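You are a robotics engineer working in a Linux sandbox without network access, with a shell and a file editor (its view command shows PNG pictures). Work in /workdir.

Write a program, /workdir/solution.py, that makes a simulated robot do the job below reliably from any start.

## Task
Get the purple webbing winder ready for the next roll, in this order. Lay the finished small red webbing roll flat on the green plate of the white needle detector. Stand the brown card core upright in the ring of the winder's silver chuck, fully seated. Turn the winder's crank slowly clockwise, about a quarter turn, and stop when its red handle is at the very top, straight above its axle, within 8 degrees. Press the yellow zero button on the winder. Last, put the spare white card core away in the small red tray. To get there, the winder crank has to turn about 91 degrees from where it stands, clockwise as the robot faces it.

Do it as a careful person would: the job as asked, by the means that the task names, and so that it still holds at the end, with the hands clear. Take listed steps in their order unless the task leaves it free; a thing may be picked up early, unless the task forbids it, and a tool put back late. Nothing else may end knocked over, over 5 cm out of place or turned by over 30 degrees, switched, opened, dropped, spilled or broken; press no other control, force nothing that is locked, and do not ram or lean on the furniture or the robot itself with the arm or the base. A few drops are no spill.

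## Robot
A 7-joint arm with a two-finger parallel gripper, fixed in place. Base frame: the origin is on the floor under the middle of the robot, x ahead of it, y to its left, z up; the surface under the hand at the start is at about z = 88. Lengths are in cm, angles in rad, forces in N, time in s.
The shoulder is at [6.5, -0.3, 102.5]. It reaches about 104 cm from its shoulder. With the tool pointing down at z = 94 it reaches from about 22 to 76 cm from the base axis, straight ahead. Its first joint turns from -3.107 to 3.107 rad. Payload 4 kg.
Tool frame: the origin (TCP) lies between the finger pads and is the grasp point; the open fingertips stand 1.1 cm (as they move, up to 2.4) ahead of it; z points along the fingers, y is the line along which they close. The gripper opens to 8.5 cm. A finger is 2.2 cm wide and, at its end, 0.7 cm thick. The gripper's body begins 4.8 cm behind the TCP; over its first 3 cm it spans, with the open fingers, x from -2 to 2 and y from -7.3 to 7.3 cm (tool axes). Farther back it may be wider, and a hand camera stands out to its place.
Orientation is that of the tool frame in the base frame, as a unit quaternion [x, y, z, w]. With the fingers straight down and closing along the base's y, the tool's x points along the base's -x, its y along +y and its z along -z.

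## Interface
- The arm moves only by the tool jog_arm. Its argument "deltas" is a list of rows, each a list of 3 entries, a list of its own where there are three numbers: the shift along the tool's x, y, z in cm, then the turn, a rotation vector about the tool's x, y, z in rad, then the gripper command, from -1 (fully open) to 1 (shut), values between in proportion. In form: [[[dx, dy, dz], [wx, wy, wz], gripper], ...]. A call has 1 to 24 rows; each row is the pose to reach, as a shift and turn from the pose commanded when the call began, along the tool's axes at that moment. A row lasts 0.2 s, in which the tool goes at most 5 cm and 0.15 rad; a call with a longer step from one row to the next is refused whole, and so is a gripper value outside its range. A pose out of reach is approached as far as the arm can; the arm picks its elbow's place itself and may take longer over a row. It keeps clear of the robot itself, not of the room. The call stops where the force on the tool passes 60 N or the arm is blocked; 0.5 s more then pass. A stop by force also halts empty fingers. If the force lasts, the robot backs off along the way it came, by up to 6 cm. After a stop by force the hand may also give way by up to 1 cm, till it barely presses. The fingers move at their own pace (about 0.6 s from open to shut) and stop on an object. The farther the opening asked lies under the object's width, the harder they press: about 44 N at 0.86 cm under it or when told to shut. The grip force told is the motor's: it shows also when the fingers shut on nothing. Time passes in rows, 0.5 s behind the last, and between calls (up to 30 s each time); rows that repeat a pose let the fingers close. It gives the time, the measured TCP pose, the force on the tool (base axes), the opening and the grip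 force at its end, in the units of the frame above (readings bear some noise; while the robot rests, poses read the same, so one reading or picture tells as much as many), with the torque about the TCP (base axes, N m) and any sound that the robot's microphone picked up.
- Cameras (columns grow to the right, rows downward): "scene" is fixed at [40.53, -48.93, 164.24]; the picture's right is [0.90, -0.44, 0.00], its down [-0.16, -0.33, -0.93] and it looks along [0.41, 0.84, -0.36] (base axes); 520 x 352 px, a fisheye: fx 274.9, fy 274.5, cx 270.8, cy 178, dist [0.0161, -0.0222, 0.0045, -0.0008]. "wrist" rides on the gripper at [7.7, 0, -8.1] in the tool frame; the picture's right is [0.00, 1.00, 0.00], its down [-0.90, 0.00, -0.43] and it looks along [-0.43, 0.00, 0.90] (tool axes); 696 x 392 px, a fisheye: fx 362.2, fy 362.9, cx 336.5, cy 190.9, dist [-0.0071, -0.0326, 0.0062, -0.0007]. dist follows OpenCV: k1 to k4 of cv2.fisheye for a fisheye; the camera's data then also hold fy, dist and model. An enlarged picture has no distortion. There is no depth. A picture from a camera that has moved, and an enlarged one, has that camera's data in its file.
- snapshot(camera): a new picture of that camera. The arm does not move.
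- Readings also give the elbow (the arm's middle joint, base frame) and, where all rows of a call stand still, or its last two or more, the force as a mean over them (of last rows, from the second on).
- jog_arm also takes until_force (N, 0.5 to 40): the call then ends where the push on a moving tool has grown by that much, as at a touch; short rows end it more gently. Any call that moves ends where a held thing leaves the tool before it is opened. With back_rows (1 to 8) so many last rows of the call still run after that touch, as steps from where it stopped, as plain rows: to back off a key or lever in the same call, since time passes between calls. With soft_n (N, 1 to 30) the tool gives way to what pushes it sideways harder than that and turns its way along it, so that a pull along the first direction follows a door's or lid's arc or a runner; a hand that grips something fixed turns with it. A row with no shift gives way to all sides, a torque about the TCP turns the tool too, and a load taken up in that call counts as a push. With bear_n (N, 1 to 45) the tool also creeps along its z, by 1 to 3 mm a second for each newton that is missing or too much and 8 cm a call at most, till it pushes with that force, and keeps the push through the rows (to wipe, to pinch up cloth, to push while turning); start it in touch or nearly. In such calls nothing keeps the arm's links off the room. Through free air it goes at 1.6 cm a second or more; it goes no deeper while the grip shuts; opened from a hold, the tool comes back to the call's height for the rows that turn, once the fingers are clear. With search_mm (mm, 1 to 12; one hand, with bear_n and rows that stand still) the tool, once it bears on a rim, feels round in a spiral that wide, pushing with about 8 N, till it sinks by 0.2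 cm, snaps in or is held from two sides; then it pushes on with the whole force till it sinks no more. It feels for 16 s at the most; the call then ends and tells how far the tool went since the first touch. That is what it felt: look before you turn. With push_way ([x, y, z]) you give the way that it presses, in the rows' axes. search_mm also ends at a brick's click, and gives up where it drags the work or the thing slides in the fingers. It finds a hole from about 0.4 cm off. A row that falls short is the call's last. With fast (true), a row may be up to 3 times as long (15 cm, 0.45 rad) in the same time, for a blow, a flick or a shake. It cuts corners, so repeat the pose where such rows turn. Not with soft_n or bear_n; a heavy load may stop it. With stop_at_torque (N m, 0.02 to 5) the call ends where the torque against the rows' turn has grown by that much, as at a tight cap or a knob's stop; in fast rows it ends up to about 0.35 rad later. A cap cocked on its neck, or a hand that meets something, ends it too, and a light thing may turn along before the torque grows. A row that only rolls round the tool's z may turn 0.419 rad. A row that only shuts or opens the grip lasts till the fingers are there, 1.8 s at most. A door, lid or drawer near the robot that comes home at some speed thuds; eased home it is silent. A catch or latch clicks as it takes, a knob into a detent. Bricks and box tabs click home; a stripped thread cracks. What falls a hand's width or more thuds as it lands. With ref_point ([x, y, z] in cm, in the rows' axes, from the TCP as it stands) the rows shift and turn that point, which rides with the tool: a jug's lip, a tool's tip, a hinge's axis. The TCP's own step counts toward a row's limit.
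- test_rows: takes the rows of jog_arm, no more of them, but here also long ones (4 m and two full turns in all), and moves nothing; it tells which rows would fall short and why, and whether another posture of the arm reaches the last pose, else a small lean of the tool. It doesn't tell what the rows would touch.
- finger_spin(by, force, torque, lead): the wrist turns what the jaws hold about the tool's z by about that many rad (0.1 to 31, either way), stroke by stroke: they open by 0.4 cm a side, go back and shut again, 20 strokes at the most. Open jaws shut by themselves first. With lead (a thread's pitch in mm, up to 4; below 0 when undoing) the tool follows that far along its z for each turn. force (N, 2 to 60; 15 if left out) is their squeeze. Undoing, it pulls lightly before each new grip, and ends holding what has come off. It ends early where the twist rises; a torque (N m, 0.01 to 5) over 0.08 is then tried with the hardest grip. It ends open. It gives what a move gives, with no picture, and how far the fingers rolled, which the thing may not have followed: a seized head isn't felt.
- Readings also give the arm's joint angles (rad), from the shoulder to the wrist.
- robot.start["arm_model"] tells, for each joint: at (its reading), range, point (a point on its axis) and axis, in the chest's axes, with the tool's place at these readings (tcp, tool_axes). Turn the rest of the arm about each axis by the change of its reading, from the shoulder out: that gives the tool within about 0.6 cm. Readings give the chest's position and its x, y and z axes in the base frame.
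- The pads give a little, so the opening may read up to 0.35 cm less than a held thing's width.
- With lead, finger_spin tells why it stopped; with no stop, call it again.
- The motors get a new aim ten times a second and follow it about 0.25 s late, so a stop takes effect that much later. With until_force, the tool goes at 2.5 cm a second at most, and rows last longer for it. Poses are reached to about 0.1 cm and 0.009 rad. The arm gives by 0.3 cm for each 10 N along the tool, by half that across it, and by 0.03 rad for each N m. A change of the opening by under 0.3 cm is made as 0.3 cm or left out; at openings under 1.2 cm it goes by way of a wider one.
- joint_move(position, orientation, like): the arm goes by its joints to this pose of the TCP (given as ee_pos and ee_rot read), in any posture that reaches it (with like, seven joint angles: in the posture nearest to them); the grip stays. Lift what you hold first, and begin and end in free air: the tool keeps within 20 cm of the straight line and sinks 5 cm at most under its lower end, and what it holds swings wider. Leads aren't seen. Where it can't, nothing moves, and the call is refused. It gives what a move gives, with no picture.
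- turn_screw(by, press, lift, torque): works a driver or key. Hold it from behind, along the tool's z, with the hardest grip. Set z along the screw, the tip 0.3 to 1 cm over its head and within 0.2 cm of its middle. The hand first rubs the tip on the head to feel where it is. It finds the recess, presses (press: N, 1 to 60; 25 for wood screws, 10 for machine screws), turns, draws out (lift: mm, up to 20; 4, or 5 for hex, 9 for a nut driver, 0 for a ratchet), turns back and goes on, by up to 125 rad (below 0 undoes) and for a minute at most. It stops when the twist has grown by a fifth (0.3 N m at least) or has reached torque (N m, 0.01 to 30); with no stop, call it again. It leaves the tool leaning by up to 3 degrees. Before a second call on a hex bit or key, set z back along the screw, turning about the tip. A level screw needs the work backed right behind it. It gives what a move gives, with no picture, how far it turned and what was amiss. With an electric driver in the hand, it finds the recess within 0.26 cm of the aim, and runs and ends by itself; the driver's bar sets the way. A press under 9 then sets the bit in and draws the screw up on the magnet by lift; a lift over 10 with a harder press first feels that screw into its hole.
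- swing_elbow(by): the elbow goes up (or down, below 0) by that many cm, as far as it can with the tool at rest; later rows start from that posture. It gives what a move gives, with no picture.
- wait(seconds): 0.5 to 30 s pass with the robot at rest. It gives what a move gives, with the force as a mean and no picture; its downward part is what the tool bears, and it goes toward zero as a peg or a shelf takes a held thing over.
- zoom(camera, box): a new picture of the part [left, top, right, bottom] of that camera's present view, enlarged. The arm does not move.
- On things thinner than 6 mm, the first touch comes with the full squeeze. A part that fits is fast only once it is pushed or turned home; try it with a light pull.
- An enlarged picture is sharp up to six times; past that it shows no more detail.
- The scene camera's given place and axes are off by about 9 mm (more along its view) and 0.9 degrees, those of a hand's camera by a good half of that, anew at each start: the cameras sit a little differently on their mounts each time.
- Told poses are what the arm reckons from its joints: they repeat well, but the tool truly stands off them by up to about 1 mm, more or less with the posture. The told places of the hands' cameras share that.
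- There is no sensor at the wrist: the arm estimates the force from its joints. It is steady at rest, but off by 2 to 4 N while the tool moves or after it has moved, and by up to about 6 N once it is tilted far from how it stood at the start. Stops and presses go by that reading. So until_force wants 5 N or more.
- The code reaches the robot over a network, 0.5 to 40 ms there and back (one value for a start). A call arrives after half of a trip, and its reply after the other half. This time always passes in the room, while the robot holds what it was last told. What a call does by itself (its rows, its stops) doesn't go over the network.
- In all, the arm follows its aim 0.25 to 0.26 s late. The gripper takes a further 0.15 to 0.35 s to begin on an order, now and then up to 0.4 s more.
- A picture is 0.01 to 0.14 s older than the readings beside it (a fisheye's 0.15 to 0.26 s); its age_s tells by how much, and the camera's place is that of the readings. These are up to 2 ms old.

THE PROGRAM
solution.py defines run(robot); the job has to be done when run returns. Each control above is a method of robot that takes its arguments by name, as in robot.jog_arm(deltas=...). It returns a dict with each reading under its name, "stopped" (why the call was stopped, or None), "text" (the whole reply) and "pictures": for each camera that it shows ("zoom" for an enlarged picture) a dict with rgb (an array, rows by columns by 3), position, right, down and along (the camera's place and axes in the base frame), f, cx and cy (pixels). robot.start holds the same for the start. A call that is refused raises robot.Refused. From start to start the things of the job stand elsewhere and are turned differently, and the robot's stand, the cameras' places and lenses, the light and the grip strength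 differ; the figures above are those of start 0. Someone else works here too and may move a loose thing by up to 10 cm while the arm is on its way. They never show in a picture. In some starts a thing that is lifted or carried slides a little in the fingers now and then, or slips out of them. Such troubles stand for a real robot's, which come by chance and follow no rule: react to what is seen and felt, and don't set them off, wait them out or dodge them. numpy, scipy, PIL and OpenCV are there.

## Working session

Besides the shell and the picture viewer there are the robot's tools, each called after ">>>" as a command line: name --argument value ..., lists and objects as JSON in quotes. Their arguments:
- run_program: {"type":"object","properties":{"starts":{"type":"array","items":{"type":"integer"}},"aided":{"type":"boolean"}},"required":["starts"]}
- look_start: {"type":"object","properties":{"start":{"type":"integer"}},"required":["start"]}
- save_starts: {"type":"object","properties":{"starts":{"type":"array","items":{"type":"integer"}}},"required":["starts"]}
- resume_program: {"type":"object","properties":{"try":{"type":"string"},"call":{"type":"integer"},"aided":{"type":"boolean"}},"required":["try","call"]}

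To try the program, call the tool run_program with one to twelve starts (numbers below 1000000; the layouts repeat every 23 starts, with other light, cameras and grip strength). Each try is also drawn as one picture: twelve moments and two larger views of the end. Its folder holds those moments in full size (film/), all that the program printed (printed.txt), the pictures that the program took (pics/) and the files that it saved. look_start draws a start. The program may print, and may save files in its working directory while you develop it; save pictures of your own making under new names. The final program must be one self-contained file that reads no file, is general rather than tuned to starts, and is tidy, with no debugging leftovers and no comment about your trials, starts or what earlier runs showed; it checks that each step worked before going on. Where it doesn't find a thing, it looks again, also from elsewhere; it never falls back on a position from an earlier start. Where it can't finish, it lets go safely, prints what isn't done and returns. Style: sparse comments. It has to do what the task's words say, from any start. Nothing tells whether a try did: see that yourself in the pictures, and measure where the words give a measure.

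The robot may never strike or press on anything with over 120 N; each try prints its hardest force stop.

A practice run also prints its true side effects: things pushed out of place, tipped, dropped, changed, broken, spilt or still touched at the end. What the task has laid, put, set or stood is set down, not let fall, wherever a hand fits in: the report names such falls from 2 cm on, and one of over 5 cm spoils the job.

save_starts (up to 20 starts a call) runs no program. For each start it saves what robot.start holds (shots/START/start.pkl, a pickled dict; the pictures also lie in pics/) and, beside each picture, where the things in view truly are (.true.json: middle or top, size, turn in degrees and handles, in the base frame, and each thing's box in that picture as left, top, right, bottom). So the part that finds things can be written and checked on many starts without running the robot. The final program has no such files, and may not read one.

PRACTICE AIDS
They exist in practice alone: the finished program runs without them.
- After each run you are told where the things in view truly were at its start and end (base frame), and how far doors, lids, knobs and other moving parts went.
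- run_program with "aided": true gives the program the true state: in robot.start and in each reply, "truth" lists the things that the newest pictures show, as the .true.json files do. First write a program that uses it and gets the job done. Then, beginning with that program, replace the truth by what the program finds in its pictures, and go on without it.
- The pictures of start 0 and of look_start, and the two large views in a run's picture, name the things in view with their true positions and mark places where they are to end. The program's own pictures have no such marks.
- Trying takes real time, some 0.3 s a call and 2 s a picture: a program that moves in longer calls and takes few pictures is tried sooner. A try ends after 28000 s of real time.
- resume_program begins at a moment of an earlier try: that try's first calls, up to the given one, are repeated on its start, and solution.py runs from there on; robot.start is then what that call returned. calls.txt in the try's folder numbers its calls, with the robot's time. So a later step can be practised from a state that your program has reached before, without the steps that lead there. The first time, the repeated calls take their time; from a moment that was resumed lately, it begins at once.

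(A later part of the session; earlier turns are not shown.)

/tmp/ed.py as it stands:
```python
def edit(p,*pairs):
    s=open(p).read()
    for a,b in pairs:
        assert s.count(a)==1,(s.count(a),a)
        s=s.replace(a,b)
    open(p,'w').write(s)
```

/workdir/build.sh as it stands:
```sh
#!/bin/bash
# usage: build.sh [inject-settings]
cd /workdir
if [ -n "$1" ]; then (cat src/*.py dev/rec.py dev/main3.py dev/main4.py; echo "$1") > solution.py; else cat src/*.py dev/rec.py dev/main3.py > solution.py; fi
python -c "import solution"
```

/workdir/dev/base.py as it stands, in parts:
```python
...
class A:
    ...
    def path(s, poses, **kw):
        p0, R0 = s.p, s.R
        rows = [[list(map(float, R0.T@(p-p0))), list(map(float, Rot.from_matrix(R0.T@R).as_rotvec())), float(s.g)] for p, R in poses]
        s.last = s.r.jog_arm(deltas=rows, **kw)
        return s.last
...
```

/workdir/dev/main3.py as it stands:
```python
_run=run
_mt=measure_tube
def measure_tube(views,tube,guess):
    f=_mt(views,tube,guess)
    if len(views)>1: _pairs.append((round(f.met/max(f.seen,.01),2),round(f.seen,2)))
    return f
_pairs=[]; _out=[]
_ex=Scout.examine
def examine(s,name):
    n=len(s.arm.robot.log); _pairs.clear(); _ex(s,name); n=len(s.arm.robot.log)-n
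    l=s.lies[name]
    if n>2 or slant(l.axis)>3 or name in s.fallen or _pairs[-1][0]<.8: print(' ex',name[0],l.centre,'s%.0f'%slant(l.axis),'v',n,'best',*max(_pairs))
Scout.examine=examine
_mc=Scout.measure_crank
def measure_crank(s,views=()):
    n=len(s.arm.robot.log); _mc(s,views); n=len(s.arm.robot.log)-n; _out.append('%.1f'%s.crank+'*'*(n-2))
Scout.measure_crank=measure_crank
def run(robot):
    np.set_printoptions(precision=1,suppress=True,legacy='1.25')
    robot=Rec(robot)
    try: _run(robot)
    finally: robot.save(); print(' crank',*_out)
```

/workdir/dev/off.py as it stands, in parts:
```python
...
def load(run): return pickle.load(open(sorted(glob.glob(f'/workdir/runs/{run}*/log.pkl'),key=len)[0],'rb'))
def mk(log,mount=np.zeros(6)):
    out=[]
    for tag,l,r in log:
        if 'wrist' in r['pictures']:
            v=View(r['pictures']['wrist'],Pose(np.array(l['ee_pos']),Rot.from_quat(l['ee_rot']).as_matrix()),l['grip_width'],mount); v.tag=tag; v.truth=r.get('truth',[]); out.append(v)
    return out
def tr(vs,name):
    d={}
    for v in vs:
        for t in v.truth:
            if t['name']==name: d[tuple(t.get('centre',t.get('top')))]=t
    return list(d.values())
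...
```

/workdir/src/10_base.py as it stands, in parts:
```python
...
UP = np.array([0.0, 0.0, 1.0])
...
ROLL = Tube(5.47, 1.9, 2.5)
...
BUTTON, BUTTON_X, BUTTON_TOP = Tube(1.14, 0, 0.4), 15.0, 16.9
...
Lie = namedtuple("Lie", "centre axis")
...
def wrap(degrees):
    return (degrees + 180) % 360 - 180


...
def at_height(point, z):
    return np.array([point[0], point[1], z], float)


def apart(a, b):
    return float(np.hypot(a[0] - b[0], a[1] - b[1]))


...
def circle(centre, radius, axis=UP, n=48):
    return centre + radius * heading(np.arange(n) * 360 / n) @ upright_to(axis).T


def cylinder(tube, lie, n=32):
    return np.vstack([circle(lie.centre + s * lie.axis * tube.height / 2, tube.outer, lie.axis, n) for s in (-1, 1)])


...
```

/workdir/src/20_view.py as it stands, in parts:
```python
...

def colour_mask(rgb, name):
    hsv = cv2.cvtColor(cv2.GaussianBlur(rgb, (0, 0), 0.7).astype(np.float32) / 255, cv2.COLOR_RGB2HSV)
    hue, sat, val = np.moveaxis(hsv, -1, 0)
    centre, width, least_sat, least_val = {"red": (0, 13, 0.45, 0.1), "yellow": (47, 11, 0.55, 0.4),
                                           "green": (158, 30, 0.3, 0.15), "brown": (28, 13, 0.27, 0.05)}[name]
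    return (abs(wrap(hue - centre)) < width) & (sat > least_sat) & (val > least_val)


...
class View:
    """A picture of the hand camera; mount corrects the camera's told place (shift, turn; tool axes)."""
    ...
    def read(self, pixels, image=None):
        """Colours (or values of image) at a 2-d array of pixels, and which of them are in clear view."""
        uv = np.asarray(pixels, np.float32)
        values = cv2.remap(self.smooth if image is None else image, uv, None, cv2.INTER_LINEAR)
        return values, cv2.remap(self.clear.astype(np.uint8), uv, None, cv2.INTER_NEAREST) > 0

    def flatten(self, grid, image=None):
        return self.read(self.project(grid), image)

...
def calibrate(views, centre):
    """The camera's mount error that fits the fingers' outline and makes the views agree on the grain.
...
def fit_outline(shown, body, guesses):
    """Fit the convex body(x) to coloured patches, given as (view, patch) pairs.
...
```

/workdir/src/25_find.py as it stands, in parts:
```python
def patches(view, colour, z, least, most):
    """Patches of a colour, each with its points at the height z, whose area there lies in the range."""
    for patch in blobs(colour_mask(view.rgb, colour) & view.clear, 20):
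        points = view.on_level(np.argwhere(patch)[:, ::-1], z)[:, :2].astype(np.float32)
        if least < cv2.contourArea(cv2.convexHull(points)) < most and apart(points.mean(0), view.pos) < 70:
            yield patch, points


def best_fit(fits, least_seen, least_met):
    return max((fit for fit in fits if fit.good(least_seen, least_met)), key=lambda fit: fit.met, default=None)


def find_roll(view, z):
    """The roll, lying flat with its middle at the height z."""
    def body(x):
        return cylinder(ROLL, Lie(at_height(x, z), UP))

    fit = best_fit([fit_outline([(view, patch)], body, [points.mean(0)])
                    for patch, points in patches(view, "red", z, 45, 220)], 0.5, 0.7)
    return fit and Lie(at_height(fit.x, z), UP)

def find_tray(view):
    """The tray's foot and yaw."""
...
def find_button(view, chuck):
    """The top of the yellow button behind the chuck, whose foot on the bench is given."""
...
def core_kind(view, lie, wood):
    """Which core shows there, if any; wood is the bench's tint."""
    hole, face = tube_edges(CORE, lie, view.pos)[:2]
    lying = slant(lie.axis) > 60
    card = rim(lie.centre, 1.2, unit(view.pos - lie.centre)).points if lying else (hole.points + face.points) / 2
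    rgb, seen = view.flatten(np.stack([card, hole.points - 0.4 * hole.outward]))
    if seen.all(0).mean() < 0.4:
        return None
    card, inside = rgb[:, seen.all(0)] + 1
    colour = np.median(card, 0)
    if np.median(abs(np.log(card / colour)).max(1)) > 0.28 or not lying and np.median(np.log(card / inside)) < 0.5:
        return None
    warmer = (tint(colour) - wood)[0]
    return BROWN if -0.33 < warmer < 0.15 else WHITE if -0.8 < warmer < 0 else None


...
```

```bash
cd /workdir; cp -r src /tmp/src_b5; cat > /tmp/e.py <<'E'
exec(open('/tmp/ed.py').read())
edit('src/10_base.py' if 'def colour_mask' in open('src/10_base.py').read() else 'src/20_view.py',
('''{"red": (0, 13, 0.45, 0.1), "yellow": (47, 11, 0.55, 0.4),''','''{"red": (0, 13, 0.4, 0.1), "yellow": (52, 16, 0.33, 0.4),'''),
('''    return (abs(wrap(hue - centre)) < width) & (sat > least_sat) & (val > least_val)''',
'''    glare = np.interp(val, (0.85, 1), (1, 0.65))  # it washes colours out
    return (abs(wrap(hue - centre)) < width) & (sat > glare * least_sat) & (val > least_val)'''))
edit('src/25_find.py',
('''        return cylinder(ROLL, Lie(at_height(x, z), UP))

    fit = best_fit([fit_outline([(view, patch)], body, [points.mean(0)])
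                    for patch, points in patches(view, "red", z, 45, 220)], 0.5, 0.7)
''','''        return cylinder(ROLL._replace(outer=x[2]), Lie(at_height(x, z), UP))

    fits = [fit_outline([(view, patch)], body, [[*points.mean(0), ROLL.outer]])
            for patch, points in patches(view, "red", z, 45, 220)]
    fit = best_fit([fit for fit in fits if abs(fit.x[2] - ROLL.outer + 0.1) < 0.5], 0.5, 0.7)
'''))
E
python /tmp/e.py; cat > dev/t_survey.py <<'E'
# finders on the logged survey views, as logged and made brighter/darker/warmer/cooler/blurrier
exec(open('/workdir/dev/off.py').read())
if len(sys.argv)>1 and sys.argv[1]!='-': exec(''.join(open(f).read() for f in sorted(glob.glob(sys.argv[1]+'/*.py'))))
def aug(v,gain,cast,blur,pale,mount):
    im=v.rgb.astype(np.float32)
    if blur: im=cv2.GaussianBlur(im,(0,0),blur)
    im=im+pale*(im.mean(-1,keepdims=True)-im)
    im=(im*gain*np.array([1+cast,1,1-cast])).clip(0,255).astype(np.uint8)
    w=View({**v.picture,'rgb':im},v.tool,v.opening,mount); return w
A={'asis':(1,0,0,0),'bright':(1.3,0,0,0),'cool':(1,-.07,.7,.1),'warm':(1,.07,0,0),'dark':(.7,0,.7,0)}
seen=set(); S={k:{} for k in A}
for d in sorted(glob.glob('/workdir/runs/0*/log.pkl'))[::-1]:
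    run=d.split('/')[-2]; n=run.split('start')[1]
    if n in seen or int(run[:3])<12: continue
    seen.add(n); V=mk(load(run))
    c=np.array(tr(V[:4],'small webbing roll')[0]['centre']); tray=tr(V[:5],'red tray')[0]
    f=f'/tmp/cal_{run}.pkl'
    if not os.path.exists(f): pickle.dump(calibrate(V[:7],c+[-15,3,0]),open(f,'wb'))
    m,ok=pickle.load(open(f,'rb'))
    V=V[:5]
    for k,a in A.items():
        def add(q,x): S[k].setdefault(q,[]).append((n,x))
        r=find_roll(aug(V[0],*a,np.zeros(6)),101.85); add('roll0',[apart(r.centre,c)] if r else [])
        W=[aug(v,*a,m) for v in V]
        add('roll',[apart(r.centre,c) for w in W[:4] if (r:=find_roll(w,101.85))])
        add('button',[apart(r,c+[15,0,0]) for w in W if (r:=find_button(w,at_height(c,88))) is not None])
        add('tray',[apart(r[0],tray['centre']) for w in W if (r:=find_tray(w))])
for k in A:
    for q,L in S[k].items():
        e=np.concatenate([x for _,x in L]); print(k,q,len(e),'err',np.percentile(e,[50,95,100]),'none:',*[n for n,x in L if not x])
E
(OMP_NUM_THREADS=1 python dev/t_survey.py - > /tmp/new.txt; ) & (sleep 100; OMP_NUM_THREADS=1 python dev/t_survey.py /tmp/src_b5 > /tmp/old.txt); wait; cat /tmp/old.txt; echo; cat /tmp/new.txt
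```

```text
asis roll0 45 err [0.47 1.14 1.75] none: 100
asis roll 172 err [0.14 0.29 0.49] none:
asis button 74 err [0.21 0.36 0.43] none: 111 100
asis tray 95 err [0.14 0.37 0.58] none:
bright roll0 44 err [0.48 1.14 1.75] none: 111 100
bright roll 169 err [0.14 0.29 0.49] none:
bright button 48 err [0.2  0.36 0.38] none: 111 109 103 100 58 56 55 49 48 64 54 29 9 3 30 28
bright tray 93 err [0.15 0.36 0.58] none:
cool roll0 36 err [0.46 1.07 1.73] none: 111 108 101 100 59 29 27 6 2 26
cool roll 164 err [0.14 0.31 0.44] none: 100
cool button 31 err [0.22 0.35 0.39] none: 111 110 109 108 100 59 58 56 55 50 49 48 66 64 54 29 24 23 9 3 30
cool tray 90 err [0.14 0.38 0.59] none:
warm roll0 45 err [0.5  1.13 1.72] none: 100
warm roll 174 err [0.15 0.29 0.48] none:
warm button 80 err [0.2  0.35 0.41] none: 111 100
warm tray 90 err [0.14 0.38 0.43] none:
dark roll0 45 err [0.47 1.14 1.75] none: 100
dark roll 171 err [0.14 0.28 0.49] none:
dark button 66 err [0.17 0.34 0.52] none: 111 100 66
dark tray 94 err [0.14 0.37 0.59] none:

asis roll0 46 err [0.48 1.13 1.77] none:
asis roll 173 err [0.13 0.28 0.49] none:
asis button 86 err [ 0.2   0.4  30.92] none:
asis tray 97 err [0.15 0.38 0.58] none:
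bright roll0 46 err [0.47 1.12 1.77] none:
bright roll 172 err [0.14 0.28 0.5 ] none:
bright button 82 err [0.19 0.37 0.6 ] none: 111
bright tray 95 err [0.15 0.36 0.57] none:
cool roll0 46 err [0.45 1.13 1.74] none:
cool roll 171 err [0.13 0.27 0.44] none:
cool button 81 err [ 0.2   0.39 24.39] none: 111 100
cool tray 95 err [0.14 0.39 0.57] none:
warm roll0 46 err [0.49 1.13 1.75] none:
warm roll 173 err [0.14 0.28 0.5 ] none:
warm button 78 err [0.2  0.39 0.48] none:
warm tray 90 err [0.14 0.38 0.43] none:
dark roll0 46 err [0.48 1.13 1.77] none:
dark roll 172 err [0.14 0.28 0.5 ] none:
dark button 79 err [ 0.14  0.44 30.06] none: 111 66
dark tray 95 err [0.15 0.37 0.59] none:
```

```bash
cd /workdir; cat > /tmp/e.py <<'E'
exec(open('/tmp/ed.py').read())
edit('src/25_find.py',
('''    fit = best_fit([fit_outline([(view, patch)], body, [points.mean(0)])
                    for patch, points in patches(view, "yellow", top, 2, 9)
                    if abs(apart(points.mean(0), chuck) - BUTTON_X) < 2], 0.8, 0.7)
''','''    def on_winder(middle):
        _, green, blue = view.flatten(circle(at_height(middle, top - 0.5), 2.6)[None])[0][0].T
        return (abs(apart(middle, chuck) - BUTTON_X) < 2 and (middle - chuck[:2]) @ chuck[:2] > 0
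                and (blue > 0.93 * green).mean() > 0.6)

    fit = best_fit([fit_outline([(view, patch)], body, [points.mean(0)])
                    for patch, points in patches(view, "yellow", top, 2, 9) if on_winder(points.mean(0))], 0.8, 0.7)
'''),
('WHITE if -0.8 < warmer < 0','WHITE if -1 < warmer < 0'))
E
python /tmp/e.py; OMP_NUM_THREADS=1 python dev/t_survey.py - | grep button; ./build.sh
```

```text
asis button 84 err [0.2  0.36 0.42] none:
bright button 81 err [0.19 0.37 0.6 ] none: 111
cool button 79 err [0.19 0.34 0.43] none: 111 100
warm button 76 err [0.2  0.39 0.48] none:
dark button 78 err [0.14 0.38 0.59] none: 111 66
```

```bash
cd /workdir; sed -i 's/"yellow": (52, 16, 0.33, 0.4)/"yellow": (55, 19, 0.33, 0.4)/' src/*.py; ./build.sh
```

```text
(no output)
```

>>> run_program --starts '[100,111,1088,1138,1158,1104,1002,1028,1087,1022,1071,1025]' --aided true

```text
start 100: the program ran to its end; ended at 250 s after 131 calls; force stops 0; side effects: none; picture: runs/028_start100/film.png
truly, at the start (base frame, cm): small webbing roll middle [50.8, 27.0, 101.8], turned 179.0 degrees; needle detector plate top [66.8, -18.0, 94.3], turned -90.0 degrees; card core middle [23.2, 46.8, 90.7], turned -65.0 degrees; winder chuck top [50.8, 27.0, 99.4], turned -1.0 degrees; winder crank middle [39.1, 31.0, 97.4], turned to 88.9 degrees (shut 0.0, open 360.0); webbing winder zero button middle [65.8, 27.0, 104.5], slid to -0.0 (shut 0.0, open 0.4); card core middle [65.1, 42.4, 90.7], turned -118.0 degrees; red tray middle [27.7, 18.0, 90.7], turned 91.0 degrees; winder chuck middle [50.8, 27.0, 99.5], turned to 88.9 degrees (shut 0.0, open 360.0)
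truly, at the end (base frame, cm): small webbing roll middle [64.7, -17.7, 95.5], turned 135.0 degrees; needle detector plate top [66.8, -18.0, 94.3], turned -90.0 degrees; card core middle [50.7, 27.0, 102.1], turned -22.0 degrees; winder chuck top [50.8, 27.0, 99.4], turned 89.0 degrees; winder crank middle [39.1, 27.1, 101.5], turned to 178.5 degrees (shut 0.0, open 360.0); webbing winder zero button middle [65.8, 27.0, 104.5], slid to -0.0 (shut 0.0, open 0.4); card core middle [27.9, 18.1, 91.1], turned -142.0 degrees; red tray middle [27.7, 18.0, 90.7], turned 91.0 degrees; winder chuck middle [50.8, 27.0, 99.5], turned to 178.5 degrees (shut 0.0, open 360.0)
truly, parts that move: winder crank turns from 0 (shut) to 360 (open) degrees: 88.9 at the start, 88.3 to 178.5 on the way, 178.5 at the end; webbing winder zero button slides from 0 (shut) to 4 (open) mm: -0 at the start, -0 to 4 on the way, -0 at the end; winder chuck turns from 0 (shut) to 360 (open) degrees: 88.9 at the start, 88.3 to 178.5 on the way, 178.5 at the end; counting scale sample button slides from 0 (shut) to 4 (open) mm: -0 at the start, -0 to -0 on the way, -0 at the end; detector gain dial turns from 0 (shut) to 140 (open) degrees: 0 at the start, 0 to 0 on the way, 0 at the end; needle detector power switch turns from 0 (shut) to 90 (open) degrees: 0 at the start, 0 to 0 on the way, 0 at the end; sample size dial turns from 0 (shut) to 140 (open) degrees: 0 at the start, 0 to 0 on the way, 0 at the end; supply platter turns from 0 (shut) to 360 (open) degrees: -0 at the start, -69.7 to -0 on the way, -69.7 at the end
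 crank -1.8 -1.9 87.4 87.3

start 111: the program ran to its end; ended at 257 s after 131 calls; force stops 0; side effects: small webbing roll was let fall 3 cm into its place; picture: runs/028_start111/film.png
truly, at the start (base frame, cm): small webbing roll middle [60.8, 32.0, 101.8], turned 179.0 degrees; needle detector plate top [76.8, -13.0, 94.3], turned -90.0 degrees; card core middle [32.4, 54.0, 90.7], turned -167.0 degrees; winder chuck top [60.8, 32.0, 99.4], turned -1.0 degrees; winder crank middle [49.1, 36.0, 97.4], turned to 88.9 degrees (shut 0.0, open 360.0); webbing winder zero button middle [75.8, 32.0, 104.5], slid to -0.0 (shut 0.0, open 0.4); card core middle [42.9, 48.9, 90.7], turned -19.0 degrees; red tray middle [44.2, 13.0, 90.7], turned -172.0 degrees; winder chuck middle [60.8, 32.0, 99.5], turned to 88.9 degrees (shut 0.0, open 360.0); detector test card middle [51.9, -34.0, 88.4], turned -90.0 degrees
truly, at the end (base frame, cm): small webbing roll middle [74.3, -12.7, 95.5], turned -175.0 degrees; needle detector plate top [76.8, -13.0, 94.3], turned -90.0 degrees; card core middle [61.0, 32.0, 102.1], turned -134.0 degrees; winder chuck top [60.8, 32.0, 99.4], turned 92.0 degrees; winder crank middle [49.1, 31.9, 101.5], turned to 182.0 degrees (shut 0.0, open 360.0); webbing winder zero button middle [75.8, 32.0, 104.5], slid to -0.0 (shut 0.0, open 0.4); card core middle [44.1, 13.1, 91.1], turned -4.0 degrees; red tray middle [44.2, 13.0, 90.7], turned -172.0 degrees; winder chuck middle [60.8, 32.0, 99.5], turned to 182.0 degrees (shut 0.0, open 360.0)
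truly, parts that move: winder crank turns from 0 (shut) to 360 (open) degrees: 88.9 at the start, 88.7 to 182.1 on the way, 182 at the end; webbing winder zero button slides from 0 (shut) to 4 (open) mm: -0 at the start, -0 to 4 on the way, -0 at the end; winder chuck turns from 0 (shut) to 360 (open) degrees: 88.9 at the start, 88.7 to 182.1 on the way, 182 at the end; counting scale sample button slides from 0 (shut) to 4 (open) mm: -0 at the start, -0 to -0 on the way, -0 at the end; detector gain dial turns from 0 (shut) to 140 (open) degrees: 0 at the start, 0 to 0 on the way, 0 at the end; needle detector power switch turns from 0 (shut) to 90 (open) degrees: 0 at the start, 0 to 0 on the way, 0 at the end; sample size dial turns from 0 (shut) to 140 (open) degrees: 0 at the start, 0 to 0 on the way, 0 at the end; supply platter turns from 0 (shut) to 360 (open) degrees: -0 at the start, -72.7 to -0 on the way, -72.7 at the end
 ex b [ 60.8  31.8 102. ] s5 v 2 best 0.89 1.0
 crank 0.9 -2.3 91.4 91.3

start 1088: the program ran to its end; ended at 243 s after 129 calls; force stops 0; side effects: none; picture: runs/028_start1088/film.png
truly, at the start (base frame, cm): small webbing roll middle [50.8, 27.0, 101.8], turned 179.0 degrees; needle detector plate top [66.8, -18.0, 94.3], turned -90.0 degrees; card core middle [35.8, 23.4, 90.7], turned 30.0 degrees; winder chuck top [50.8, 27.0, 99.4], turned -1.0 degrees; winder crank middle [39.1, 31.0, 97.4], turned to 88.9 degrees (shut 0.0, open 360.0); webbing winder zero button middle [65.8, 27.0, 104.5], slid to -0.0 (shut 0.0, open 0.4); card core middle [25.2, 52.5, 90.7], turned -107.0 degrees; red tray middle [33.7, -10.3, 90.7], turned -109.0 degrees; winder chuck middle [50.8, 27.0, 99.5], turned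 to 88.9 degrees (shut 0.0, open 360.0)
truly, at the end (base frame, cm): small webbing roll middle [64.5, -17.8, 95.5], turned 134.0 degrees; needle detector plate top [66.8, -18.0, 94.3], turned -90.0 degrees; card core middle [50.8, 26.8, 102.1], turned 108.0 degrees; winder chuck top [50.8, 27.0, 99.4], turned 89.0 degrees; winder crank middle [39.1, 27.1, 101.5], turned to 179.0 degrees (shut 0.0, open 360.0); webbing winder zero button middle [65.8, 27.0, 104.5], slid to -0.0 (shut 0.0, open 0.4); card core middle [33.5, -10.3, 91.1], turned 143.0 degrees; red tray middle [33.7, -10.3, 90.7], turned -109.0 degrees; winder chuck middle [50.8, 27.0, 99.5], turned to 179.0 degrees (shut 0.0, open 360.0)
truly, parts that move: winder crank turns from 0 (shut) to 360 (open) degrees: 88.9 at the start, 87.8 to 179 on the way, 179 at the end; webbing winder zero button slides from 0 (shut) to 4 (open) mm: -0 at the start, -0 to 4 on the way, -0 at the end; winder chuck turns from 0 (shut) to 360 (open) degrees: 88.9 at the start, 87.8 to 179 on the way, 179 at the end; counting scale sample button slides from 0 (shut) to 4 (open) mm: -0 at the start, -0 to -0 on the way, -0 at the end; winder chuck turns from 0 (shut) to 360 (open) degrees: 88.9 at the start, 88.7 to 179 on the way, 179 at the end; detector gain dial turns from 0 (shut) to 140 (open) degrees: 0 at the start, 0 to 0 on the way, 0 at the end; needle detector power switch turns from 0 (shut) to 90 (open) degrees: 0 at the start, 0 to 0 on the way, 0 at the end; sample size dial turns from 0 (shut) to 140 (open) degrees: 0 at the start, 0 to 0 on the way, 0 at the end
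 crank -2.1 -2.8 89.2 89.2

start 1138: the program ran to its end; ended at 245 s after 133 calls; force stops 0; side effects: none; picture: runs/028_start1138/film.png
truly, at the start (base frame, cm): small webbing roll middle [50.8, 27.0, 101.8], turned 179.0 degrees; needle detector plate top [66.8, -18.0, 94.3], turned -90.0 degrees; card core middle [28.2, 38.0, 90.7], turned 174.0 degrees; winder chuck top [50.8, 27.0, 99.4], turned -1.0 degrees; winder crank middle [39.1, 31.0, 97.4], turned to 88.9 degrees (shut 0.0, open 360.0); webbing winder zero button middle [65.8, 27.0, 104.5], slid to -0.0 (shut 0.0, open 0.4); card core middle [39.6, 45.7, 90.7], turned -140.0 degrees; red tray middle [33.8, 13.4, 90.7], turned 19.0 degrees
truly, at the end (base frame, cm): small webbing roll middle [64.7, -18.0, 95.5], turned 134.0 degrees; needle detector plate top [66.8, -18.0, 94.3], turned -90.0 degrees; card core middle [51.0, 27.0, 102.1], turned -126.0 degrees; winder chuck top [50.8, 27.0, 99.4], turned 90.0 degrees; winder crank middle [39.1, 27.0, 101.5], turned to 180.3 degrees (shut 0.0, open 360.0); webbing winder zero button middle [65.8, 27.0, 104.5], slid to -0.0 (shut 0.0, open 0.4); card core middle [33.7, 13.5, 91.1], turned -106.0 degrees; red tray middle [33.8, 13.4, 90.7], turned 19.0 degrees; winder chuck middle [50.8, 27.0, 99.5], turned to 180.3 degrees (shut 0.0, open 360.0)
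truly, parts that move: winder crank turns from 0 (shut) to 360 (open) degrees: 88.9 at the start, 88.2 to 180.3 on the way, 180.3 at the end; webbing winder zero button slides from 0 (shut) to 4 (open) mm: -0 at the start, -0 to 4 on the way, -0 at the end; winder chuck turns from 0 (shut) to 360 (open) degrees: 88.9 at the start, 88.2 to 180.3 on the way, 180.3 at the end; counting scale sample button slides from 0 (shut) to 4 (open) mm: -0 at the start, -0 to -0 on the way, -0 at the end; detector gain dial turns from 0 (shut) to 140 (open) degrees: 0 at the start, 0 to 0 on the way, 0 at the end; needle detector power switch turns from 0 (shut) to 90 (open) degrees: 0 at the start, 0 to 0 on the way, 0 at the end; sample size dial turns from 0 (shut) to 140 (open) degrees: 0 at the start, 0 to 0 on the way, 0 at the end; supply platter turns from 0 (shut) to 360 (open) degrees: -0 at the start, -69.5 to -0 on the way, -69.5 at the end
 ex b [ 50.7  26.8 102. ] s6 v 2 best 0.84 1.0
 crank 1.7 -2.3 90.7 90.7

start 1158: the program ran to its end; ended at 249 s after 130 calls; force stops 0; side effects: none; picture: runs/028_start1158/film.png
truly, at the start (base frame, cm): small webbing roll middle [50.8, 27.0, 101.8], turned 179.0 degrees; needle detector plate top [66.8, -18.0, 94.3], turned -90.0 degrees; card core middle [23.2, 46.8, 90.7], turned -65.0 degrees; winder chuck top [50.8, 27.0, 99.4], turned -1.0 degrees; winder crank middle [39.1, 31.0, 97.4], turned to 88.9 degrees (shut 0.0, open 360.0); webbing winder zero button middle [65.8, 27.0, 104.5], slid to -0.0 (shut 0.0, open 0.4); card core middle [65.1, 42.4, 90.7], turned -118.0 degrees; red tray middle [27.7, 18.0, 90.7], turned 92.0 degrees; winder chuck middle [50.8, 27.0, 99.5], turned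 to 88.9 degrees (shut 0.0, open 360.0); needle detector power switch middle [80.7, -2.0, 101.5], turned to 0.0 degrees (shut 0.0, open 90.0); detector gain dial middle [80.7, -10.5, 101.5], turned to 0.0 degrees (shut 0.0, open 140.0); needle detector plug middle [88.5, 11.0, 99.5], turned -90.0 degrees; needle detector cord middle [85.5, 8.7, 90.3]
truly, at the end (base frame, cm): small webbing roll middle [64.9, -17.9, 95.5], turned 134.0 degrees; needle detector plate top [66.8, -18.0, 94.3], turned -90.0 degrees; card core middle [50.9, 27.0, 102.1], turned -16.0 degrees; winder chuck top [50.8, 27.0, 99.4], turned 93.0 degrees; winder crank middle [39.1, 26.8, 101.5], turned to 182.6 degrees (shut 0.0, open 360.0); webbing winder zero button middle [65.8, 27.0, 104.5], slid to -0.0 (shut 0.0, open 0.4); card core middle [27.8, 18.2, 91.1], turned -160.0 degrees; red tray middle [27.7, 18.0, 90.7], turned 91.0 degrees; winder chuck middle [50.8, 27.0, 99.5], turned to 182.6 degrees (shut 0.0, open 360.0)
truly, parts that move: winder crank turns from 0 (shut) to 360 (open) degrees: 88.9 at the start, 88.8 to 182.6 on the way, 182.6 at the end; webbing winder zero button slides from 0 (shut) to 4 (open) mm: -0 at the start, -0 to 4 on the way, -0 at the end; winder chuck turns from 0 (shut) to 360 (open) degrees: 88.9 at the start, 88.8 to 182.6 on the way, 182.6 at the end; needle detector power switch turns from 0 (shut) to 90 (open) degrees: 0 at the start, 0 to 0 on the way, 0 at the end; detector gain dial turns from 0 (shut) to 140 (open) degrees: 0 at the start, 0 to 0 on the way, 0 at the end; counting scale sample button slides from 0 (shut) to 4 (open) mm: -0 at the start, -0 to -0 on the way, -0 at the end; sample size dial turns from 0 (shut) to 140 (open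) degrees: 0 at the start, 0 to 0 on the way, 0 at the end; supply platter turns from 0 (shut) to 360 (open) degrees: -0 at the start, -72.2 to -0 on the way, -72.2 at the end
 crank 1.2 -1.8 91.1 91.0

start 1104: the program ran to its end; ended at 238 s after 130 calls; force stops 0; side effects: none; picture: runs/028_start1104/film.png
truly, at the start (base frame, cm): small webbing roll middle [55.8, 27.0, 101.8], turned 179.0 degrees; needle detector plate top [71.8, -18.0, 94.3], turned -90.0 degrees; card core middle [39.4, 30.4, 90.7], turned 159.0 degrees; winder chuck top [55.8, 27.0, 99.4], turned -1.0 degrees; winder crank middle [44.1, 31.0, 97.4], turned to 88.9 degrees (shut 0.0, open 360.0); card core middle [38.0, 44.0, 90.7], turned -85.0 degrees; red tray middle [37.9, -23.1, 90.7], turned -12.0 degrees
truly, at the end (base frame, cm): small webbing roll middle [69.6, -17.8, 95.5], turned 135.0 degrees; needle detector plate top [71.8, -18.0, 94.3], turned -90.0 degrees; card core middle [55.7, 27.0, 102.1], turned -147.0 degrees; winder chuck top [55.8, 27.0, 99.4], turned 90.0 degrees; winder crank middle [44.1, 27.0, 101.5], turned to 180.0 degrees (shut 0.0, open 360.0); webbing winder zero button middle [70.8, 27.0, 104.5], slid to -0.0 (shut 0.0, open 0.4); card core middle [38.0, -23.0, 91.1], turned 141.0 degrees; red tray middle [37.9, -23.1, 90.7], turned -12.0 degrees; winder chuck middle [55.8, 27.0, 99.5], turned to 180.0 degrees (shut 0.0, open 360.0)
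truly, parts that move: winder crank turns from 0 (shut) to 360 (open) degrees: 88.9 at the start, 88.5 to 180 on the way, 180 at the end; winder chuck turns from 0 (shut) to 360 (open) degrees: 88.9 at the start, 88.5 to 180 on the way, 180 at the end; webbing winder zero button slides from 0 (shut) to 4 (open) mm: -0 at the start, -0 to 4 on the way, -0 at the end; counting scale sample button slides from 0 (shut) to 4 (open) mm: -0 at the start, -0 to -0 on the way, -0 at the end; detector gain dial turns from 0 (shut) to 140 (open) degrees: 0 at the start, 0 to 0 on the way, 0 at the end; needle detector power switch turns from 0 (shut) to 90 (open) degrees: 0 at the start, 0 to 0 on the way, 0 at the end; sample size dial turns from 0 (shut) to 140 (open) degrees: 0 at the start, 0 to 0 on the way, 0 at the end; supply platter turns from 0 (shut) to 360 (open) degrees: -0 at the start, -70.7 to -0 on the way, -70.7 at the end
 crank 0.8 -2.3 89.8 89.7

start 1002: the program ran to its end; ended at 292 s after 160 calls; force stops 0; side effects: none; picture: runs/028_start1002/film.png
truly, at the start (base frame, cm): small webbing roll middle [50.8, 27.0, 101.8], turned 179.0 degrees; needle detector plate top [66.8, -18.0, 94.3], turned -90.0 degrees; card core middle [25.6, 40.1, 90.7], turned -148.0 degrees; winder chuck top [50.8, 27.0, 99.4], turned -1.0 degrees; winder crank middle [39.1, 31.0, 97.4], turned to 88.9 degrees (shut 0.0, open 360.0); webbing winder zero button middle [65.8, 27.0, 104.5], slid to -0.0 (shut 0.0, open 0.4); card core middle [35.9, 38.4, 90.7], turned 160.0 degrees; red tray middle [27.0, 6.6, 90.7], turned -106.0 degrees; winder chuck middle [50.8, 27.0, 99.5], turned to 88.9 degrees (shut 0.0, open 360.0)
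truly, at the end (base frame, cm): small webbing roll middle [64.5, -17.9, 95.5], turned 136.0 degrees; needle detector plate top [66.8, -18.0, 94.3], turned -90.0 degrees; card core middle [50.8, 27.0, 102.1], turned -112.0 degrees; winder chuck top [50.8, 27.0, 99.4], turned 90.0 degrees; winder crank middle [39.1, 27.0, 101.5], turned to 179.9 degrees (shut 0.0, open 360.0); webbing winder zero button middle [65.8, 27.0, 104.5], slid to -0.0 (shut 0.0, open 0.4); card core middle [27.0, 6.7, 91.1], turned 120.0 degrees; red tray middle [27.0, 6.6, 90.7], turned -106.0 degrees; winder chuck middle [50.8, 27.0, 99.5], turned to 179.9 degrees (shut 0.0, open 360.0)
truly, parts that move: winder crank turns from 0 (shut) to 360 (open) degrees: 88.9 at the start, 87.9 to 179.9 on the way, 179.9 at the end; webbing winder zero button slides from 0 (shut) to 4 (open) mm: -0 at the start, -0 to 4 on the way, -0 at the end; winder chuck turns from 0 (shut) to 360 (open) degrees: 88.9 at the start, 87.9 to 179.9 on the way, 179.9 at the end; counting scale sample button slides from 0 (shut) to 4 (open) mm: -0 at the start, -0 to -0 on the way, -0 at the end; detector gain dial turns from 0 (shut) to 140 (open) degrees: 0 at the start, 0 to 0 on the way, 0 at the end; needle detector power switch turns from 0 (shut) to 90 (open) degrees: 0 at the start, 0 to 0 on the way, 0 at the end; sample size dial turns from 0 (shut) to 140 (open) degrees: 0 at the start, 0 to 0 on the way, 0 at the end; supply platter turns from 0 (shut) to 360 (open) degrees: -0 at the start, -71.4 to -0 on the way, -71.4 at the end
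Trying again: the fingers missed the brown core.
 crank -2.4 -2.3 -2.0 89.8 89.8

start 1028: the program ran to its end; ended at 253 s after 132 calls; force stops 0; side effects: none; picture: runs/028_start1028/film.png
truly, at the start (base frame, cm): small webbing roll middle [60.8, 27.0, 101.8], turned 179.0 degrees; needle detector plate top [76.8, -18.0, 94.3], turned -90.0 degrees; card core middle [41.1, 28.5, 90.7], turned 143.0 degrees; winder crank middle [49.1, 31.0, 97.4], turned to 88.9 degrees (shut 0.0, open 360.0); webbing winder zero button middle [75.8, 27.0, 104.5], slid to -0.0 (shut 0.0, open 0.4); card core middle [53.4, 48.7, 90.7], turned 91.0 degrees; red tray middle [54.3, 5.6, 90.7], turned -6.0 degrees; winder chuck middle [60.8, 27.0, 99.5], turned to 88.9 degrees (shut 0.0, open 360.0)
truly, at the end (base frame, cm): small webbing roll middle [72.5, -18.2, 95.5], turned -164.0 degrees; needle detector plate top [76.8, -18.0, 94.3], turned -90.0 degrees; card core middle [60.9, 26.7, 102.1], turned -141.0 degrees; winder chuck top [60.8, 27.0, 99.4], turned 92.0 degrees; winder crank middle [49.1, 26.8, 101.5], turned to 182.2 degrees (shut 0.0, open 360.0); webbing winder zero button middle [75.8, 27.0, 104.5], slid to -0.0 (shut 0.0, open 0.4); card core middle [54.3, 5.7, 91.1], turned 69.0 degrees; red tray middle [54.3, 5.6, 90.7], turned -6.0 degrees; winder chuck middle [60.8, 27.0, 99.5], turned to 182.2 degrees (shut 0.0, open 360.0)
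truly, parts that move: winder crank turns from 0 (shut) to 360 (open) degrees: 88.9 at the start, 88.8 to 182.2 on the way, 182.2 at the end; webbing winder zero button slides from 0 (shut) to 4 (open) mm: -0 at the start, -0 to 4 on the way, -0 at the end; winder chuck turns from 0 (shut) to 360 (open) degrees: 88.9 at the start, 88.8 to 182.2 on the way, 182.2 at the end; winder chuck turns from 0 (shut) to 360 (open) degrees: 88.9 at the start, 88.8 to 182.2 on the way, 182.2 at the end; counting scale sample button slides from 0 (shut) to 4 (open) mm: -0 at the start, -0 to -0 on the way, -0 at the end; sample size dial turns from 0 (shut) to 140 (open) degrees: 0 at the start, 0 to 0 on the way, 0 at the end; detector gain dial turns from 0 (shut) to 140 (open) degrees: 0 at the start, 0 to 0 on the way, 0 at the end; needle detector power switch turns from 0 (shut) to 90 (open) degrees: 0 at the start, 0 to 0 on the way, 0 at the end
 ex b [ 60.7  26.6 102.1] s3 v 2 best 0.83 1.0
 crank 0.5 -2.1 91.7 91.7

start 1087: the program ran to its end; ended at 255 s after 130 calls; force stops 0; side effects: none; picture: runs/028_start1087/film.png
truly, at the start (base frame, cm): small webbing roll middle [60.8, 27.0, 101.8], turned 179.0 degrees; needle detector plate top [76.8, -18.0, 94.3], turned -90.0 degrees; card core middle [43.0, 48.3, 90.7], turned -27.0 degrees; winder chuck top [60.8, 27.0, 99.4], turned -1.0 degrees; winder crank middle [49.1, 31.0, 97.4], turned to 88.9 degrees (shut 0.0, open 360.0); card core middle [54.7, 49.4, 90.7], turned 30.0 degrees; red tray middle [36.7, -18.6, 90.7], turned -161.0 degrees
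truly, at the end (base frame, cm): small webbing roll middle [72.6, -17.8, 95.5], turned 179.0 degrees; needle detector plate top [76.8, -18.0, 94.3], turned -90.0 degrees; card core middle [60.6, 27.1, 102.1], turned 34.0 degrees; winder chuck top [60.8, 27.0, 99.4], turned 89.0 degrees; winder crank middle [49.1, 27.1, 101.5], turned to 178.9 degrees (shut 0.0, open 360.0); webbing winder zero button middle [75.8, 27.0, 104.5], slid to -0.0 (shut 0.0, open 0.4); card core middle [36.5, -18.8, 91.1], turned -68.0 degrees; red tray middle [36.7, -18.6, 90.7], turned -161.0 degrees; winder chuck middle [60.8, 27.0, 99.5], turned to 178.9 degrees (shut 0.0, open 360.0)
truly, parts that move: winder crank turns from 0 (shut) to 360 (open) degrees: 88.9 at the start, 88.4 to 178.9 on the way, 178.9 at the end; winder chuck turns from 0 (shut) to 360 (open) degrees: 88.9 at the start, 88.4 to 178.9 on the way, 178.9 at the end; webbing winder zero button slides from 0 (shut) to 4 (open) mm: -0 at the start, -0 to 4 on the way, -0 at the end; counting scale sample button slides from 0 (shut) to 4 (open) mm: -0 at the start, -0 to -0 on the way, -0 at the end; sample size dial turns from 0 (shut) to 140 (open) degrees: 0 at the start, 0 to 0 on the way, 0 at the end; winder chuck turns from 0 (shut) to 360 (open) degrees: 88.9 at the start, 88.8 to 178.9 on the way, 178.9 at the end; detector gain dial turns from 0 (shut) to 140 (open) degrees: 0 at the start, 0 to 0 on the way, 0 at the end; needle detector power switch turns from 0 (shut) to 90 (open) degrees: 0 at the start, 0 to 0 on the way, 0 at the end
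 crank -1.4 -2.2 88.9 88.8

start 1022: the program ran to its end; ended at 240 s after 130 calls; force stops 0; side effects: none; picture: runs/028_start1022/film.png
truly, at the start (base frame, cm): small webbing roll middle [50.8, 27.0, 101.8], turned 179.0 degrees; needle detector plate top [66.8, -18.0, 94.3], turned -90.0 degrees; card core middle [31.3, 30.9, 90.7], turned -77.0 degrees; winder chuck top [50.8, 27.0, 99.4], turned -1.0 degrees; winder crank middle [39.1, 31.0, 97.4], turned to 88.9 degrees (shut 0.0, open 360.0); webbing winder zero button middle [65.8, 27.0, 104.5], slid to -0.0 (shut 0.0, open 0.4); card core middle [29.9, 39.6, 90.7], turned 20.0 degrees; red tray middle [38.5, -0.2, 90.7], turned 96.0 degrees; winder chuck middle [50.8, 27.0, 99.5], turned to 88.9 degrees (shut 0.0, open 360.0)
truly, at the end (base frame, cm): small webbing roll middle [64.5, -17.8, 95.5], turned 135.0 degrees; needle detector plate top [66.8, -18.0, 94.3], turned -90.0 degrees; card core middle [50.9, 27.0, 102.1], turned -20.0 degrees; winder chuck top [50.8, 27.0, 99.4], turned 90.0 degrees; winder crank middle [39.1, 27.0, 101.5], turned to 179.6 degrees (shut 0.0, open 360.0); webbing winder zero button middle [65.8, 27.0, 104.5], slid to -0.0 (shut 0.0, open 0.4); card core middle [38.2, 0.0, 91.1], turned -43.0 degrees; red tray middle [38.5, -0.2, 90.7], turned 96.0 degrees; winder chuck middle [50.8, 27.0, 99.5], turned to 179.6 degrees (shut 0.0, open 360.0)
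truly, parts that move: winder crank turns from 0 (shut) to 360 (open) degrees: 88.9 at the start, 88.6 to 179.6 on the way, 179.6 at the end; webbing winder zero button slides from 0 (shut) to 4 (open) mm: -0 at the start, -0 to 4 on the way, -0 at the end; winder chuck turns from 0 (shut) to 360 (open) degrees: 88.9 at the start, 88.6 to 179.6 on the way, 179.6 at the end; counting scale sample button slides from 0 (shut) to 4 (open) mm: -0 at the start, -0 to -0 on the way, -0 at the end; detector gain dial turns from 0 (shut) to 140 (open) degrees: 0 at the start, 0 to 0 on the way, 0 at the end; needle detector power switch turns from 0 (shut) to 90 (open) degrees: 0 at the start, 0 to 0 on the way, 0 at the end; sample size dial turns from 0 (shut) to 140 (open) degrees: 0 at the start, 0 to 0 on the way, 0 at the end; supply platter turns from 0 (shut) to 360 (open) degrees: -0 at the start, -69.8 to -0 on the way, -69.8 at the end
 ex b [ 50.6  26.8 102. ] s4 v 2 best 0.83 1.0
 ex b [ 50.6  26.8 102. ] s5 v 2 best 0.86 1.0
 crank -0.7 -2.7 89.7 89.6

start 1071: the program ran to its end; ended at 237 s after 128 calls; force stops 0; side effects: none; picture: runs/028_start1071/film.png
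truly, at the start (base frame, cm): small webbing roll middle [50.8, 27.0, 101.8], turned 179.0 degrees; needle detector plate top [66.8, -18.0, 94.3], turned -90.0 degrees; card core middle [25.6, 40.1, 90.7], turned -148.0 degrees; winder chuck top [50.8, 27.0, 99.4], turned -1.0 degrees; winder crank middle [39.1, 31.0, 97.4], turned to 88.9 degrees (shut 0.0, open 360.0); webbing winder zero button middle [65.8, 27.0, 104.5], slid to -0.0 (shut 0.0, open 0.4); card core middle [35.9, 38.4, 90.7], turned 160.0 degrees; red tray middle [27.0, 6.6, 90.7], turned -106.0 degrees; winder chuck middle [50.8, 27.0, 99.5], turned to 88.9 degrees (shut 0.0, open 360.0)
truly, at the end (base frame, cm): small webbing roll middle [64.8, -17.7, 95.5], turned 135.0 degrees; needle detector plate top [66.8, -18.0, 94.3], turned -90.0 degrees; card core middle [50.9, 27.1, 102.1], turned -106.0 degrees; winder chuck top [50.8, 27.0, 99.4], turned 88.0 degrees; winder crank middle [39.1, 27.1, 101.5], turned to 178.2 degrees (shut 0.0, open 360.0); webbing winder zero button middle [65.8, 27.0, 104.5], slid to -0.0 (shut 0.0, open 0.4); card core middle [27.0, 6.7, 91.1], turned 124.0 degrees; red tray middle [27.0, 6.6, 90.7], turned -106.0 degrees; winder chuck middle [50.8, 27.0, 99.5], turned to 178.2 degrees (shut 0.0, open 360.0)
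truly, parts that move: winder crank turns from 0 (shut) to 360 (open) degrees: 88.9 at the start, 88 to 178.2 on the way, 178.2 at the end; webbing winder zero button slides from 0 (shut) to 4 (open) mm: -0 at the start, -0 to 4 on the way, -0 at the end; winder chuck turns from 0 (shut) to 360 (open) degrees: 88.9 at the start, 88 to 178.2 on the way, 178.2 at the end; counting scale sample button slides from 0 (shut) to 4 (open) mm: -0 at the start, -0 to -0 on the way, -0 at the end; detector gain dial turns from 0 (shut) to 140 (open) degrees: 0 at the start, 0 to 0 on the way, 0 at the end; needle detector power switch turns from 0 (shut) to 90 (open) degrees: 0 at the start, 0 to 0 on the way, 0 at the end; sample size dial turns from 0 (shut) to 140 (open) degrees: 0 at the start, 0 to 0 on the way, 0 at the end; supply platter turns from 0 (shut) to 360 (open) degrees: -0 at the start, -69.9 to -0 on the way, -69.9 at the end
 crank -1.3 -1.2 88.2 88.3

start 1025: the program ran to its end; ended at 246 s after 129 calls; force stops 0; side effects: none; picture: runs/028_start1025/film.png
truly, at the start (base frame, cm): small webbing roll middle [50.8, 27.0, 101.8], turned 179.0 degrees; needle detector plate top [66.8, -18.0, 94.3], turned -90.0 degrees; card core middle [25.6, 40.1, 90.7], turned -148.0 degrees; winder chuck top [50.8, 27.0, 99.4], turned -1.0 degrees; winder crank middle [39.1, 31.0, 97.4], turned to 88.9 degrees (shut 0.0, open 360.0); webbing winder zero button middle [65.8, 27.0, 104.5], slid to -0.0 (shut 0.0, open 0.4); card core middle [35.9, 38.4, 90.7], turned 160.0 degrees; red tray middle [27.0, 6.6, 90.7], turned -106.0 degrees; winder chuck middle [50.8, 27.0, 99.5], turned to 88.9 degrees (shut 0.0, open 360.0)
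truly, at the end (base frame, cm): small webbing roll middle [64.6, -17.8, 95.5], turned 133.0 degrees; needle detector plate top [66.8, -18.0, 94.3], turned -90.0 degrees; card core middle [51.0, 27.0, 102.1], turned -103.0 degrees; winder chuck top [50.8, 27.0, 99.4], turned 90.0 degrees; winder crank middle [39.1, 27.0, 101.5], turned to 179.8 degrees (shut 0.0, open 360.0); webbing winder zero button middle [65.8, 27.0, 104.5], slid to -0.0 (shut 0.0, open 0.4); card core middle [27.0, 6.7, 91.1], turned 117.0 degrees; red tray middle [27.0, 6.6, 90.7], turned -106.0 degrees; winder chuck middle [50.8, 27.0, 99.5], turned to 179.8 degrees (shut 0.0, open 360.0)
truly, parts that move: winder crank turns from 0 (shut) to 360 (open) degrees: 88.9 at the start, 88.3 to 179.8 on the way, 179.8 at the end; webbing winder zero button slides from 0 (shut) to 4 (open) mm: -0 at the start, -0 to 3.5 on the way, -0 at the end; winder chuck turns from 0 (shut) to 360 (open) degrees: 88.9 at the start, 88.3 to 179.8 on the way, 179.8 at the end; counting scale sample button slides from 0 (shut) to 4 (open) mm: -0 at the start, -0 to -0 on the way, -0 at the end; detector gain dial turns from 0 (shut) to 140 (open) degrees: 0 at the start, 0 to 0 on the way, 0 at the end; needle detector power switch turns from 0 (shut) to 90 (open) degrees: 0 at the start, 0 to 0 on the way, 0 at the end; sample size dial turns from 0 (shut) to 140 (open) degrees: 0 at the start, 0 to 0 on the way, 0 at the end; supply platter turns from 0 (shut) to 360 (open) degrees: -0 at the start, -71.3 to -0 on the way, -71.3 at the end
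 crank -0.8 -1.7 89.5 89.6
```

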